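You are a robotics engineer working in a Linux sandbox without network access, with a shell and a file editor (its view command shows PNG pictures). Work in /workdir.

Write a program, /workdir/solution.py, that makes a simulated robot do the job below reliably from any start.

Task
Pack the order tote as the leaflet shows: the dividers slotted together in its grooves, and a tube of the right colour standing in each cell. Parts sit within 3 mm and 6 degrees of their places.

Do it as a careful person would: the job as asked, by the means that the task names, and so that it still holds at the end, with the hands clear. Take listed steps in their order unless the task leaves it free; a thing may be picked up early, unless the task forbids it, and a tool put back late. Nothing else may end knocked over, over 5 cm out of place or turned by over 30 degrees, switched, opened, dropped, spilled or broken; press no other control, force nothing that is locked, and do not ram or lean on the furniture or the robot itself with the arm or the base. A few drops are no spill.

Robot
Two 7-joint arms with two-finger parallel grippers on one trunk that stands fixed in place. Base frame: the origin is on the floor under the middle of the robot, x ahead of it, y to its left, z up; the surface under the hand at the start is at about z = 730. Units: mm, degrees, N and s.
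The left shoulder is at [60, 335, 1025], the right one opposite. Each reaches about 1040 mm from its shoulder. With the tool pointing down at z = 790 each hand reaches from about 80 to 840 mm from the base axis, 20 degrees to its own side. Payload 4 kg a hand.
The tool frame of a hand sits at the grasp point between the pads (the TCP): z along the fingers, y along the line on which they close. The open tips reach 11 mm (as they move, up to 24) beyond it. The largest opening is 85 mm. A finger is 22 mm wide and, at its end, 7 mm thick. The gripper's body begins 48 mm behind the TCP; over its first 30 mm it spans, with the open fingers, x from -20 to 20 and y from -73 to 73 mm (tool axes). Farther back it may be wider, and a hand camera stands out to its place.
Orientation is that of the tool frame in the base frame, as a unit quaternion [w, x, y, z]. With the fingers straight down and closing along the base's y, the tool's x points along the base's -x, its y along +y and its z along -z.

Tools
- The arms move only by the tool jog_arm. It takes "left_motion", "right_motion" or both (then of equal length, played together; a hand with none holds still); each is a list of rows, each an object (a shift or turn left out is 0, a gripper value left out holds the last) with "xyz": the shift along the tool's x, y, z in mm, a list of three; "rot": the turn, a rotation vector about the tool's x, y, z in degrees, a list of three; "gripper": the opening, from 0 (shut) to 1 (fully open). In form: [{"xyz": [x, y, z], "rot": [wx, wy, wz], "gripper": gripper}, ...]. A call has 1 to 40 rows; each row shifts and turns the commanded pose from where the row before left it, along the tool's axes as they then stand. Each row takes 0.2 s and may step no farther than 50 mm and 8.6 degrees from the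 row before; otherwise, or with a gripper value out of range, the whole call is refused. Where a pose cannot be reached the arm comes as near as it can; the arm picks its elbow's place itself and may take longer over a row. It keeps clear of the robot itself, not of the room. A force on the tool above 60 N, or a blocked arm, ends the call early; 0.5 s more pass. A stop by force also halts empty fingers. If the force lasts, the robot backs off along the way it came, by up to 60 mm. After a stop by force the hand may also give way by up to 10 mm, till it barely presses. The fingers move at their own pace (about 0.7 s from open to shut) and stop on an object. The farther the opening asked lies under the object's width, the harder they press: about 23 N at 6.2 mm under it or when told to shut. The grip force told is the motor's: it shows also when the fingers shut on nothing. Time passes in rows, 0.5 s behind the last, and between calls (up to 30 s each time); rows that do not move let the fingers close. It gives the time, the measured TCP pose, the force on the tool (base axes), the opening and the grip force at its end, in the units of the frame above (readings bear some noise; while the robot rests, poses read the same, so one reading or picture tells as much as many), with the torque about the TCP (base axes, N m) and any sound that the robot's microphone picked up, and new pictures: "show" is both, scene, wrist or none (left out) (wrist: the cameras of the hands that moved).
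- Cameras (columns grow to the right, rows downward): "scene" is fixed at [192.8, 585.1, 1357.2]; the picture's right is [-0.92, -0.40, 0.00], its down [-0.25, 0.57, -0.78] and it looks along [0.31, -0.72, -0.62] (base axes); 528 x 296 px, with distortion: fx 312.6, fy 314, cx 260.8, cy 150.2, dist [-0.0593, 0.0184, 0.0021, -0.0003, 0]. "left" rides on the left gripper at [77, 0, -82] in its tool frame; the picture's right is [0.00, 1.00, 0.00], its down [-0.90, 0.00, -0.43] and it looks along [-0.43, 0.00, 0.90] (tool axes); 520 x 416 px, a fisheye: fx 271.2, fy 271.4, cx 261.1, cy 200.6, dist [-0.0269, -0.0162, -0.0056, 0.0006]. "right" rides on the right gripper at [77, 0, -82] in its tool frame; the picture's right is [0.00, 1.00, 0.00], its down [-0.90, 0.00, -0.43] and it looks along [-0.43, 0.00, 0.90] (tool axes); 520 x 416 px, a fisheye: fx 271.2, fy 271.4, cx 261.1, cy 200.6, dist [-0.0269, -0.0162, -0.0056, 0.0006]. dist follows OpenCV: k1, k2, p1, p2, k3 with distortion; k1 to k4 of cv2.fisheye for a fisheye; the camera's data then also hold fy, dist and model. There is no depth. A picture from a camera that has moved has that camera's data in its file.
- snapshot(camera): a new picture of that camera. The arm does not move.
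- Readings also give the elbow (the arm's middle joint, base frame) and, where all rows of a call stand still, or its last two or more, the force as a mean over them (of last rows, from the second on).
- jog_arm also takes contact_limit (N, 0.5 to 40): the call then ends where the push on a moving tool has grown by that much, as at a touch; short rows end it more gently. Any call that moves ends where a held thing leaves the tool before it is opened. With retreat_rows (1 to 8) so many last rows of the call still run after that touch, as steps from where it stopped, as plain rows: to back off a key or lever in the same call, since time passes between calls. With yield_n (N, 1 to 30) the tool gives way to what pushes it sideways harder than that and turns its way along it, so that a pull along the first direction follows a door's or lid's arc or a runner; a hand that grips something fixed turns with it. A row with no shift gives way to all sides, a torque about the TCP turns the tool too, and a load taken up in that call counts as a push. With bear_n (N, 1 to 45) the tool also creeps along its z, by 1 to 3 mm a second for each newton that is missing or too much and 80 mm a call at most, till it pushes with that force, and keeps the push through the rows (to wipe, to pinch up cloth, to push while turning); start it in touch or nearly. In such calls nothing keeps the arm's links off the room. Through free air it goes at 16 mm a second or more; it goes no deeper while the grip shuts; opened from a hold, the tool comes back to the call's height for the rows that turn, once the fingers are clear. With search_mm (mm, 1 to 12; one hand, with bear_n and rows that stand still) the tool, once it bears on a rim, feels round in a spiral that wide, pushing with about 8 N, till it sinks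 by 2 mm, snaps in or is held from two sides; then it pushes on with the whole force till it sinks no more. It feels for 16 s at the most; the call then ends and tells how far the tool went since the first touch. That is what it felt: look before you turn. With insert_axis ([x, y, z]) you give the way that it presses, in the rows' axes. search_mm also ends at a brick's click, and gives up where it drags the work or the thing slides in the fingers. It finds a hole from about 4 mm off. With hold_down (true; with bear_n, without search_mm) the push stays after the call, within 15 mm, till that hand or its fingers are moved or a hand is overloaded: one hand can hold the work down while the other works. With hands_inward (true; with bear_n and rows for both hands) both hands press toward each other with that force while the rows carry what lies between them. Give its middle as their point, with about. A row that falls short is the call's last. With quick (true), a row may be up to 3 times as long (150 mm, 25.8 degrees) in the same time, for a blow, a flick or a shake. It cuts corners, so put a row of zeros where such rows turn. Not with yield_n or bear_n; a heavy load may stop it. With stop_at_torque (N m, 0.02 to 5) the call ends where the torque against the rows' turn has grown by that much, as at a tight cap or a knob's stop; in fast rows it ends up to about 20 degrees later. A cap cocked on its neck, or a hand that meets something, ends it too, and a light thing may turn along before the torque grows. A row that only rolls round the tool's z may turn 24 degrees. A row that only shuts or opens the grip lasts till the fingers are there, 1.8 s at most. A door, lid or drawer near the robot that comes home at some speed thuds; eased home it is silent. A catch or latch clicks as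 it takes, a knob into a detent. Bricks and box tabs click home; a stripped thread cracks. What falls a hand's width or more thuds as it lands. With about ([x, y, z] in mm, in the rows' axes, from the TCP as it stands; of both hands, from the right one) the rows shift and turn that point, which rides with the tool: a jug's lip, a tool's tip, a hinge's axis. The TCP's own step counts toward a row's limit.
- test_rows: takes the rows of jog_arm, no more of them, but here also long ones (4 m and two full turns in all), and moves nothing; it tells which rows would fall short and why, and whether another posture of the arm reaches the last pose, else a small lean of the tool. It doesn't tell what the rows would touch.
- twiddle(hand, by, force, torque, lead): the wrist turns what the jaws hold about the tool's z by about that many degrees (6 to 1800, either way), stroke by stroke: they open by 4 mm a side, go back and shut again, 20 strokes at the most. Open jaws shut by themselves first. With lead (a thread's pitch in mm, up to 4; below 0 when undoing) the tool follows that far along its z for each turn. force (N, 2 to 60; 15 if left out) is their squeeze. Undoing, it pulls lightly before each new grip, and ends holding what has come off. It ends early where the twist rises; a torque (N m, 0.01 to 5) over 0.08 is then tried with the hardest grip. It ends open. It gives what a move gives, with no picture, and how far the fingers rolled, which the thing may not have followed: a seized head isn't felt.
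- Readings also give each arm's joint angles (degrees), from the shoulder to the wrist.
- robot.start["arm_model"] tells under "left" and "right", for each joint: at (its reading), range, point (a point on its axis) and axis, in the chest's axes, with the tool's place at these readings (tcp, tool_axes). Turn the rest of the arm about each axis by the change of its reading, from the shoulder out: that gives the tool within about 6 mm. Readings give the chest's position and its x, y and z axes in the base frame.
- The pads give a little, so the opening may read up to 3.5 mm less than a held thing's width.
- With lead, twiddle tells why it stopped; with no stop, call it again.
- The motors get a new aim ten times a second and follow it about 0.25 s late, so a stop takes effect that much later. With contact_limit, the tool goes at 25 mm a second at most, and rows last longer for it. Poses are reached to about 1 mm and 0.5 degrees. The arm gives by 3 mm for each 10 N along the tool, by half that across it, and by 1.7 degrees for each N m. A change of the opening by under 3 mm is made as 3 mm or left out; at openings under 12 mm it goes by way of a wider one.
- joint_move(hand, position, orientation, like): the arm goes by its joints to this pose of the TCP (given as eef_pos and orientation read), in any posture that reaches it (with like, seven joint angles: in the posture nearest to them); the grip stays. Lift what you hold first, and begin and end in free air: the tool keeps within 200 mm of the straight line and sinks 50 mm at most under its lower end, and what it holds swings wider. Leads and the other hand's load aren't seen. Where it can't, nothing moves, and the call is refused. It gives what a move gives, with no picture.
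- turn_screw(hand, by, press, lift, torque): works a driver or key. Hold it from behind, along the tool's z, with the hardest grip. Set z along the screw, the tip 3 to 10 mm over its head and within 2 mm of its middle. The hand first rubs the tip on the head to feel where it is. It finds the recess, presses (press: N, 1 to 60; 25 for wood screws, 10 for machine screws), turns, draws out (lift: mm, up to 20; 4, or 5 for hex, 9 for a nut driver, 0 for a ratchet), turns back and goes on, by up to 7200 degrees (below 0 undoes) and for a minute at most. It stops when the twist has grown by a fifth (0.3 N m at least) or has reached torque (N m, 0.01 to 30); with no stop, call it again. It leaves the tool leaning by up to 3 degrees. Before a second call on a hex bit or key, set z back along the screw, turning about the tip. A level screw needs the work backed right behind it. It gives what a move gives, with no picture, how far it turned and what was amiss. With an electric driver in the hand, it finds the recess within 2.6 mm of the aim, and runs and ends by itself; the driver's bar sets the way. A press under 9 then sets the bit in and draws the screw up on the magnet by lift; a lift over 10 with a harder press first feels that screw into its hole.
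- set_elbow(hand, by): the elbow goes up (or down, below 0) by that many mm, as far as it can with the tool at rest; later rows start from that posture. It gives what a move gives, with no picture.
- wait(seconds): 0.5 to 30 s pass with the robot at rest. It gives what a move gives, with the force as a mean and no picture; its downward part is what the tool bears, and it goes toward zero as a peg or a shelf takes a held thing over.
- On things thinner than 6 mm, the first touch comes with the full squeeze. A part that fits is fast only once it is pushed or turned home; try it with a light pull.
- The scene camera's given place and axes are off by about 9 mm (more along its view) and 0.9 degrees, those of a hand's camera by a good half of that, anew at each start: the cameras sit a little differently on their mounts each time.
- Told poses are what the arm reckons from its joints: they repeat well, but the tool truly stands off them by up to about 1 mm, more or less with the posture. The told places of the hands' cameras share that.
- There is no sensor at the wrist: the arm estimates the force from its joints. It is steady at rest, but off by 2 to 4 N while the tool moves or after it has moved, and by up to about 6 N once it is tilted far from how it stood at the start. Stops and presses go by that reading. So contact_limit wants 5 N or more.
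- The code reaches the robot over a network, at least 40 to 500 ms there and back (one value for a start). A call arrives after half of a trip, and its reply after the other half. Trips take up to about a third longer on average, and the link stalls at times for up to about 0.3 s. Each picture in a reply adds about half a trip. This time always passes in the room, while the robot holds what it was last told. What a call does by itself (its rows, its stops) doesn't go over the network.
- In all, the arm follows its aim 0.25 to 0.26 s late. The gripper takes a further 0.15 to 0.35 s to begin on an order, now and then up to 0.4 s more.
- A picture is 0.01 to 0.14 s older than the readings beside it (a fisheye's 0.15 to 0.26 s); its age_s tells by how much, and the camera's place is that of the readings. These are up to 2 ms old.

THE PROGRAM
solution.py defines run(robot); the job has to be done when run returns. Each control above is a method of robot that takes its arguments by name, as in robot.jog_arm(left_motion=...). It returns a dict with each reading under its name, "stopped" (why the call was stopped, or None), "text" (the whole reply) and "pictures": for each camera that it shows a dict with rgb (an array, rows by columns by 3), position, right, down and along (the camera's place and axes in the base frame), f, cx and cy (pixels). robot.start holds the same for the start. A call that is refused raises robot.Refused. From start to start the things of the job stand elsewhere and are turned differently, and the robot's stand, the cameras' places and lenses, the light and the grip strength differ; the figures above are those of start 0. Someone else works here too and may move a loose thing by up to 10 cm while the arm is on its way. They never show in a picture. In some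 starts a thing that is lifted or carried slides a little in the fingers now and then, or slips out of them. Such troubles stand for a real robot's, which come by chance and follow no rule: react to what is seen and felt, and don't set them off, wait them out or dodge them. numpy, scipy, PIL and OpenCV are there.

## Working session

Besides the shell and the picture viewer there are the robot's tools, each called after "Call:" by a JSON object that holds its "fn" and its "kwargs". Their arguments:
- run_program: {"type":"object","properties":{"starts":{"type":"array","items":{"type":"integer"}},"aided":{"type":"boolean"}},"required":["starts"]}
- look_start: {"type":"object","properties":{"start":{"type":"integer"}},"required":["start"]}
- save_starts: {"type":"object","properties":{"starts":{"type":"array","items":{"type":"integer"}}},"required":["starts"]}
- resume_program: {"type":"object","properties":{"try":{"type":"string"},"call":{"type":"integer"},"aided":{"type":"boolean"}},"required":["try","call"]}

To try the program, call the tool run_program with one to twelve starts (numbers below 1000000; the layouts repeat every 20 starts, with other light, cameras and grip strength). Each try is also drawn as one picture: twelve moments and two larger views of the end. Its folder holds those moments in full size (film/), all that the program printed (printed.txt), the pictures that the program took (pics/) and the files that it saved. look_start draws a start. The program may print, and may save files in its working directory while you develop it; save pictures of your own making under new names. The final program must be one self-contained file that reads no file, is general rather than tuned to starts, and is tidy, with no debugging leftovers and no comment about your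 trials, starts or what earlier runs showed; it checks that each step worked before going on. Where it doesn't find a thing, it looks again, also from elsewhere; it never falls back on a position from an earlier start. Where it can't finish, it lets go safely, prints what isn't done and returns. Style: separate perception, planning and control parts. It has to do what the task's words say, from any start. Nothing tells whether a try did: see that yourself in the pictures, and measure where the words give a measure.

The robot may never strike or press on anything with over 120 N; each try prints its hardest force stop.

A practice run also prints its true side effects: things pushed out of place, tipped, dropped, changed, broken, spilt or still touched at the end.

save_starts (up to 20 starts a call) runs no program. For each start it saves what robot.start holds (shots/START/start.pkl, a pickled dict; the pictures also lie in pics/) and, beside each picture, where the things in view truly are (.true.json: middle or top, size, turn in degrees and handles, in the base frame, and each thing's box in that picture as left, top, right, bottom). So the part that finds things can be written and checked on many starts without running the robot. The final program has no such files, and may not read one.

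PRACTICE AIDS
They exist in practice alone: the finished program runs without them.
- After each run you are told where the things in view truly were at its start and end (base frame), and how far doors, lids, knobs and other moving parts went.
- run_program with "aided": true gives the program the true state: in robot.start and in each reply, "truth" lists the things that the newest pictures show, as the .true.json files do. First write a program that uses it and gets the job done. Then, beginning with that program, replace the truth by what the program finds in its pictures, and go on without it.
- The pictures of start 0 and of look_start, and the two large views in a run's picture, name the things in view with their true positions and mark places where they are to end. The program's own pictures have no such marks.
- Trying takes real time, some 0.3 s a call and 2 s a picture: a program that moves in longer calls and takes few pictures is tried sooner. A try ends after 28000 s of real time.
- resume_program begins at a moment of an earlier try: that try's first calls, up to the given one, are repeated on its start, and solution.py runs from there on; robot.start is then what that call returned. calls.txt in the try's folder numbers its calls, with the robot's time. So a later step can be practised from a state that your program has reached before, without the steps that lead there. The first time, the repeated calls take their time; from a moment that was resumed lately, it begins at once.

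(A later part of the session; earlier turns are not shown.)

```bash
cd /workdir && python3 -m py_compile solution.py && echo compiled; grep -n -i -E "open\(|pickle|imwrite|imread|truth|debug|todo|start [0-9]|trial|earlier run|np\.load|np\.save" solution.py | head; echo ---; grep -n "print(" solution.py; echo ---; sed -n 1,30p solution.py; grep -n -E "^# ?[-=]{3,}|^# (Perception|Planning|Control|PERC|PLAN|CONT)" solution.py; echo ---; for d in runs/029_* runs/030_*; do cmp -s $d/solution.py solution.py && s=same || s=DIFF; echo "$d $s: $(tr '\n' '|' < $d/printed.txt)"; done
```

```text
compiled
957:    """The best pose for a divider about a place and heading, by ever finer random trials."""
---
2163:        print("A %s %s." % (name_of(slot), reason))
2228:                print("Setback: %s." % setback)
2237:                print("While standing down: %s." % setback)
2246:        print("Stopped: %s." % reason)
2250:        print("Not finished. Still to be packed: %s." % (missing or "everything"))
2252:        print("The tote is packed.")
---
"""Packs the order tote: dividers into its grooves, then a tube into each cell as the leaflet shows.

Units are mm and degrees, in the robot's base frame unless a name says otherwise.
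"""
import functools
import itertools
import math
from collections import Counter
from dataclasses import dataclass

import cv2
import numpy as np
from scipy import ndimage
from scipy.optimize import least_squares
from scipy.spatial import cKDTree
from scipy.spatial.transform import Rotation


class Setback(Exception):
    """A step did not work; it may be tried again after a fresh look at the place of the trouble."""

    def __init__(self, reason, place=None):
        super().__init__(reason)
        self.place = place


class Impasse(Exception):
    """The job cannot be finished."""


31:# ----------------------------------------------------------------------------------------------
33:# ----------------------------------------------------------------------------------------------
51:# ----------------------------------------------------------------------------------------------
53:# ----------------------------------------------------------------------------------------------
146:# ----------------------------------------------------------------------------------------------
148:# ----------------------------------------------------------------------------------------------
255:# ----------------------------------------------------------------------------------------------
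257:# ----------------------------------------------------------------------------------------------
308:# ----------------------------------------------------------------------------------------------
310:# ----------------------------------------------------------------------------------------------
393:# ----------------------------------------------------------------------------------------------
394:# Perception: views and edge fitting
395:# ----------------------------------------------------------------------------------------------
615:# ----------------------------------------------------------------------------------------------
616:# Perception: the tote, and the cameras' calibration on it
617:# ----------------------------------------------------------------------------------------------
723:# ----------------------------------------------------------------------------------------------
724:# Perception: tubes
725:# ----------------------------------------------------------------------------------------------
885:# ----------------------------------------------------------------------------------------------
886:# Perception: dividers
887:# ----------------------------------------------------------------------------------------------
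1050:# ----------------------------------------------------------------------------------------------
1051:# Perception: the leaflet
1052:# ----------------------------------------------------------------------------------------------
1128:# ----------------------------------------------------------------------------------------------
1129:# Perception: keeping the scene up to date
1130:# ----------------------------------------------------------------------------------------------
1222:# ----------------------------------------------------------------------------------------------
1223:# Planning: what an arm can reach. sign is 1 for the left arm and -1 for the right one.
1224:# ----------------------------------------------------------------------------------------------
1294:# ----------------------------------------------------------------------------------------------
1295:# Planning: views, routes, grasps and handovers
1296:# ----------------------------------------------------------------------------------------------
1734:# ----------------------------------------------------------------------------------------------
1735:# Control: one arm
1736:# ----------------------------------------------------------------------------------------------
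1852:# ----------------------------------------------------------------------------------------------
1853:# Control: the job
1854:# ----------------------------------------------------------------------------------------------
---
runs/029_start600 same: Setback: a long divider slipped out of the right hand.|Setback: a short divider slipped out of the right hand.|Setback: a short divider slipped out of the right hand.|The tote is packed.|
runs/029_start601 same: The tote is packed.|
runs/029_start602 same: The tote is packed.|
runs/029_start603 same: The tote is packed.|
runs/029_start604 same: Setback: a red tube slipped out of the left hand.|The tote is packed.|
runs/029_start605 same: The tote is packed.|
runs/029_start606 same: The tote is packed.|
runs/029_start607 same: The tote is packed.|
runs/029_start608 same: The tote is packed.|
runs/029_start609 same: Setback: a red tube is not where it was.|The tote is packed.|
runs/030_start610 same: The tote is packed.|
runs/030_start611 same: The tote is packed.|
runs/030_start612 same: Setback: a yellow tube slipped out of the left hand.|The tote is packed.|
runs/030_start613 same: The tote is packed.|
runs/030_start614 same: The tote is packed.|
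runs/030_start615 same: The tote is packed.|
runs/030_start616 same: The tote is packed.|
runs/030_start617 same: Setback: a short divider slipped out of the right hand.|The tote is packed.|
runs/030_start618 same: The tote is packed.|
runs/030_start619 same: The tote is packed.|
```

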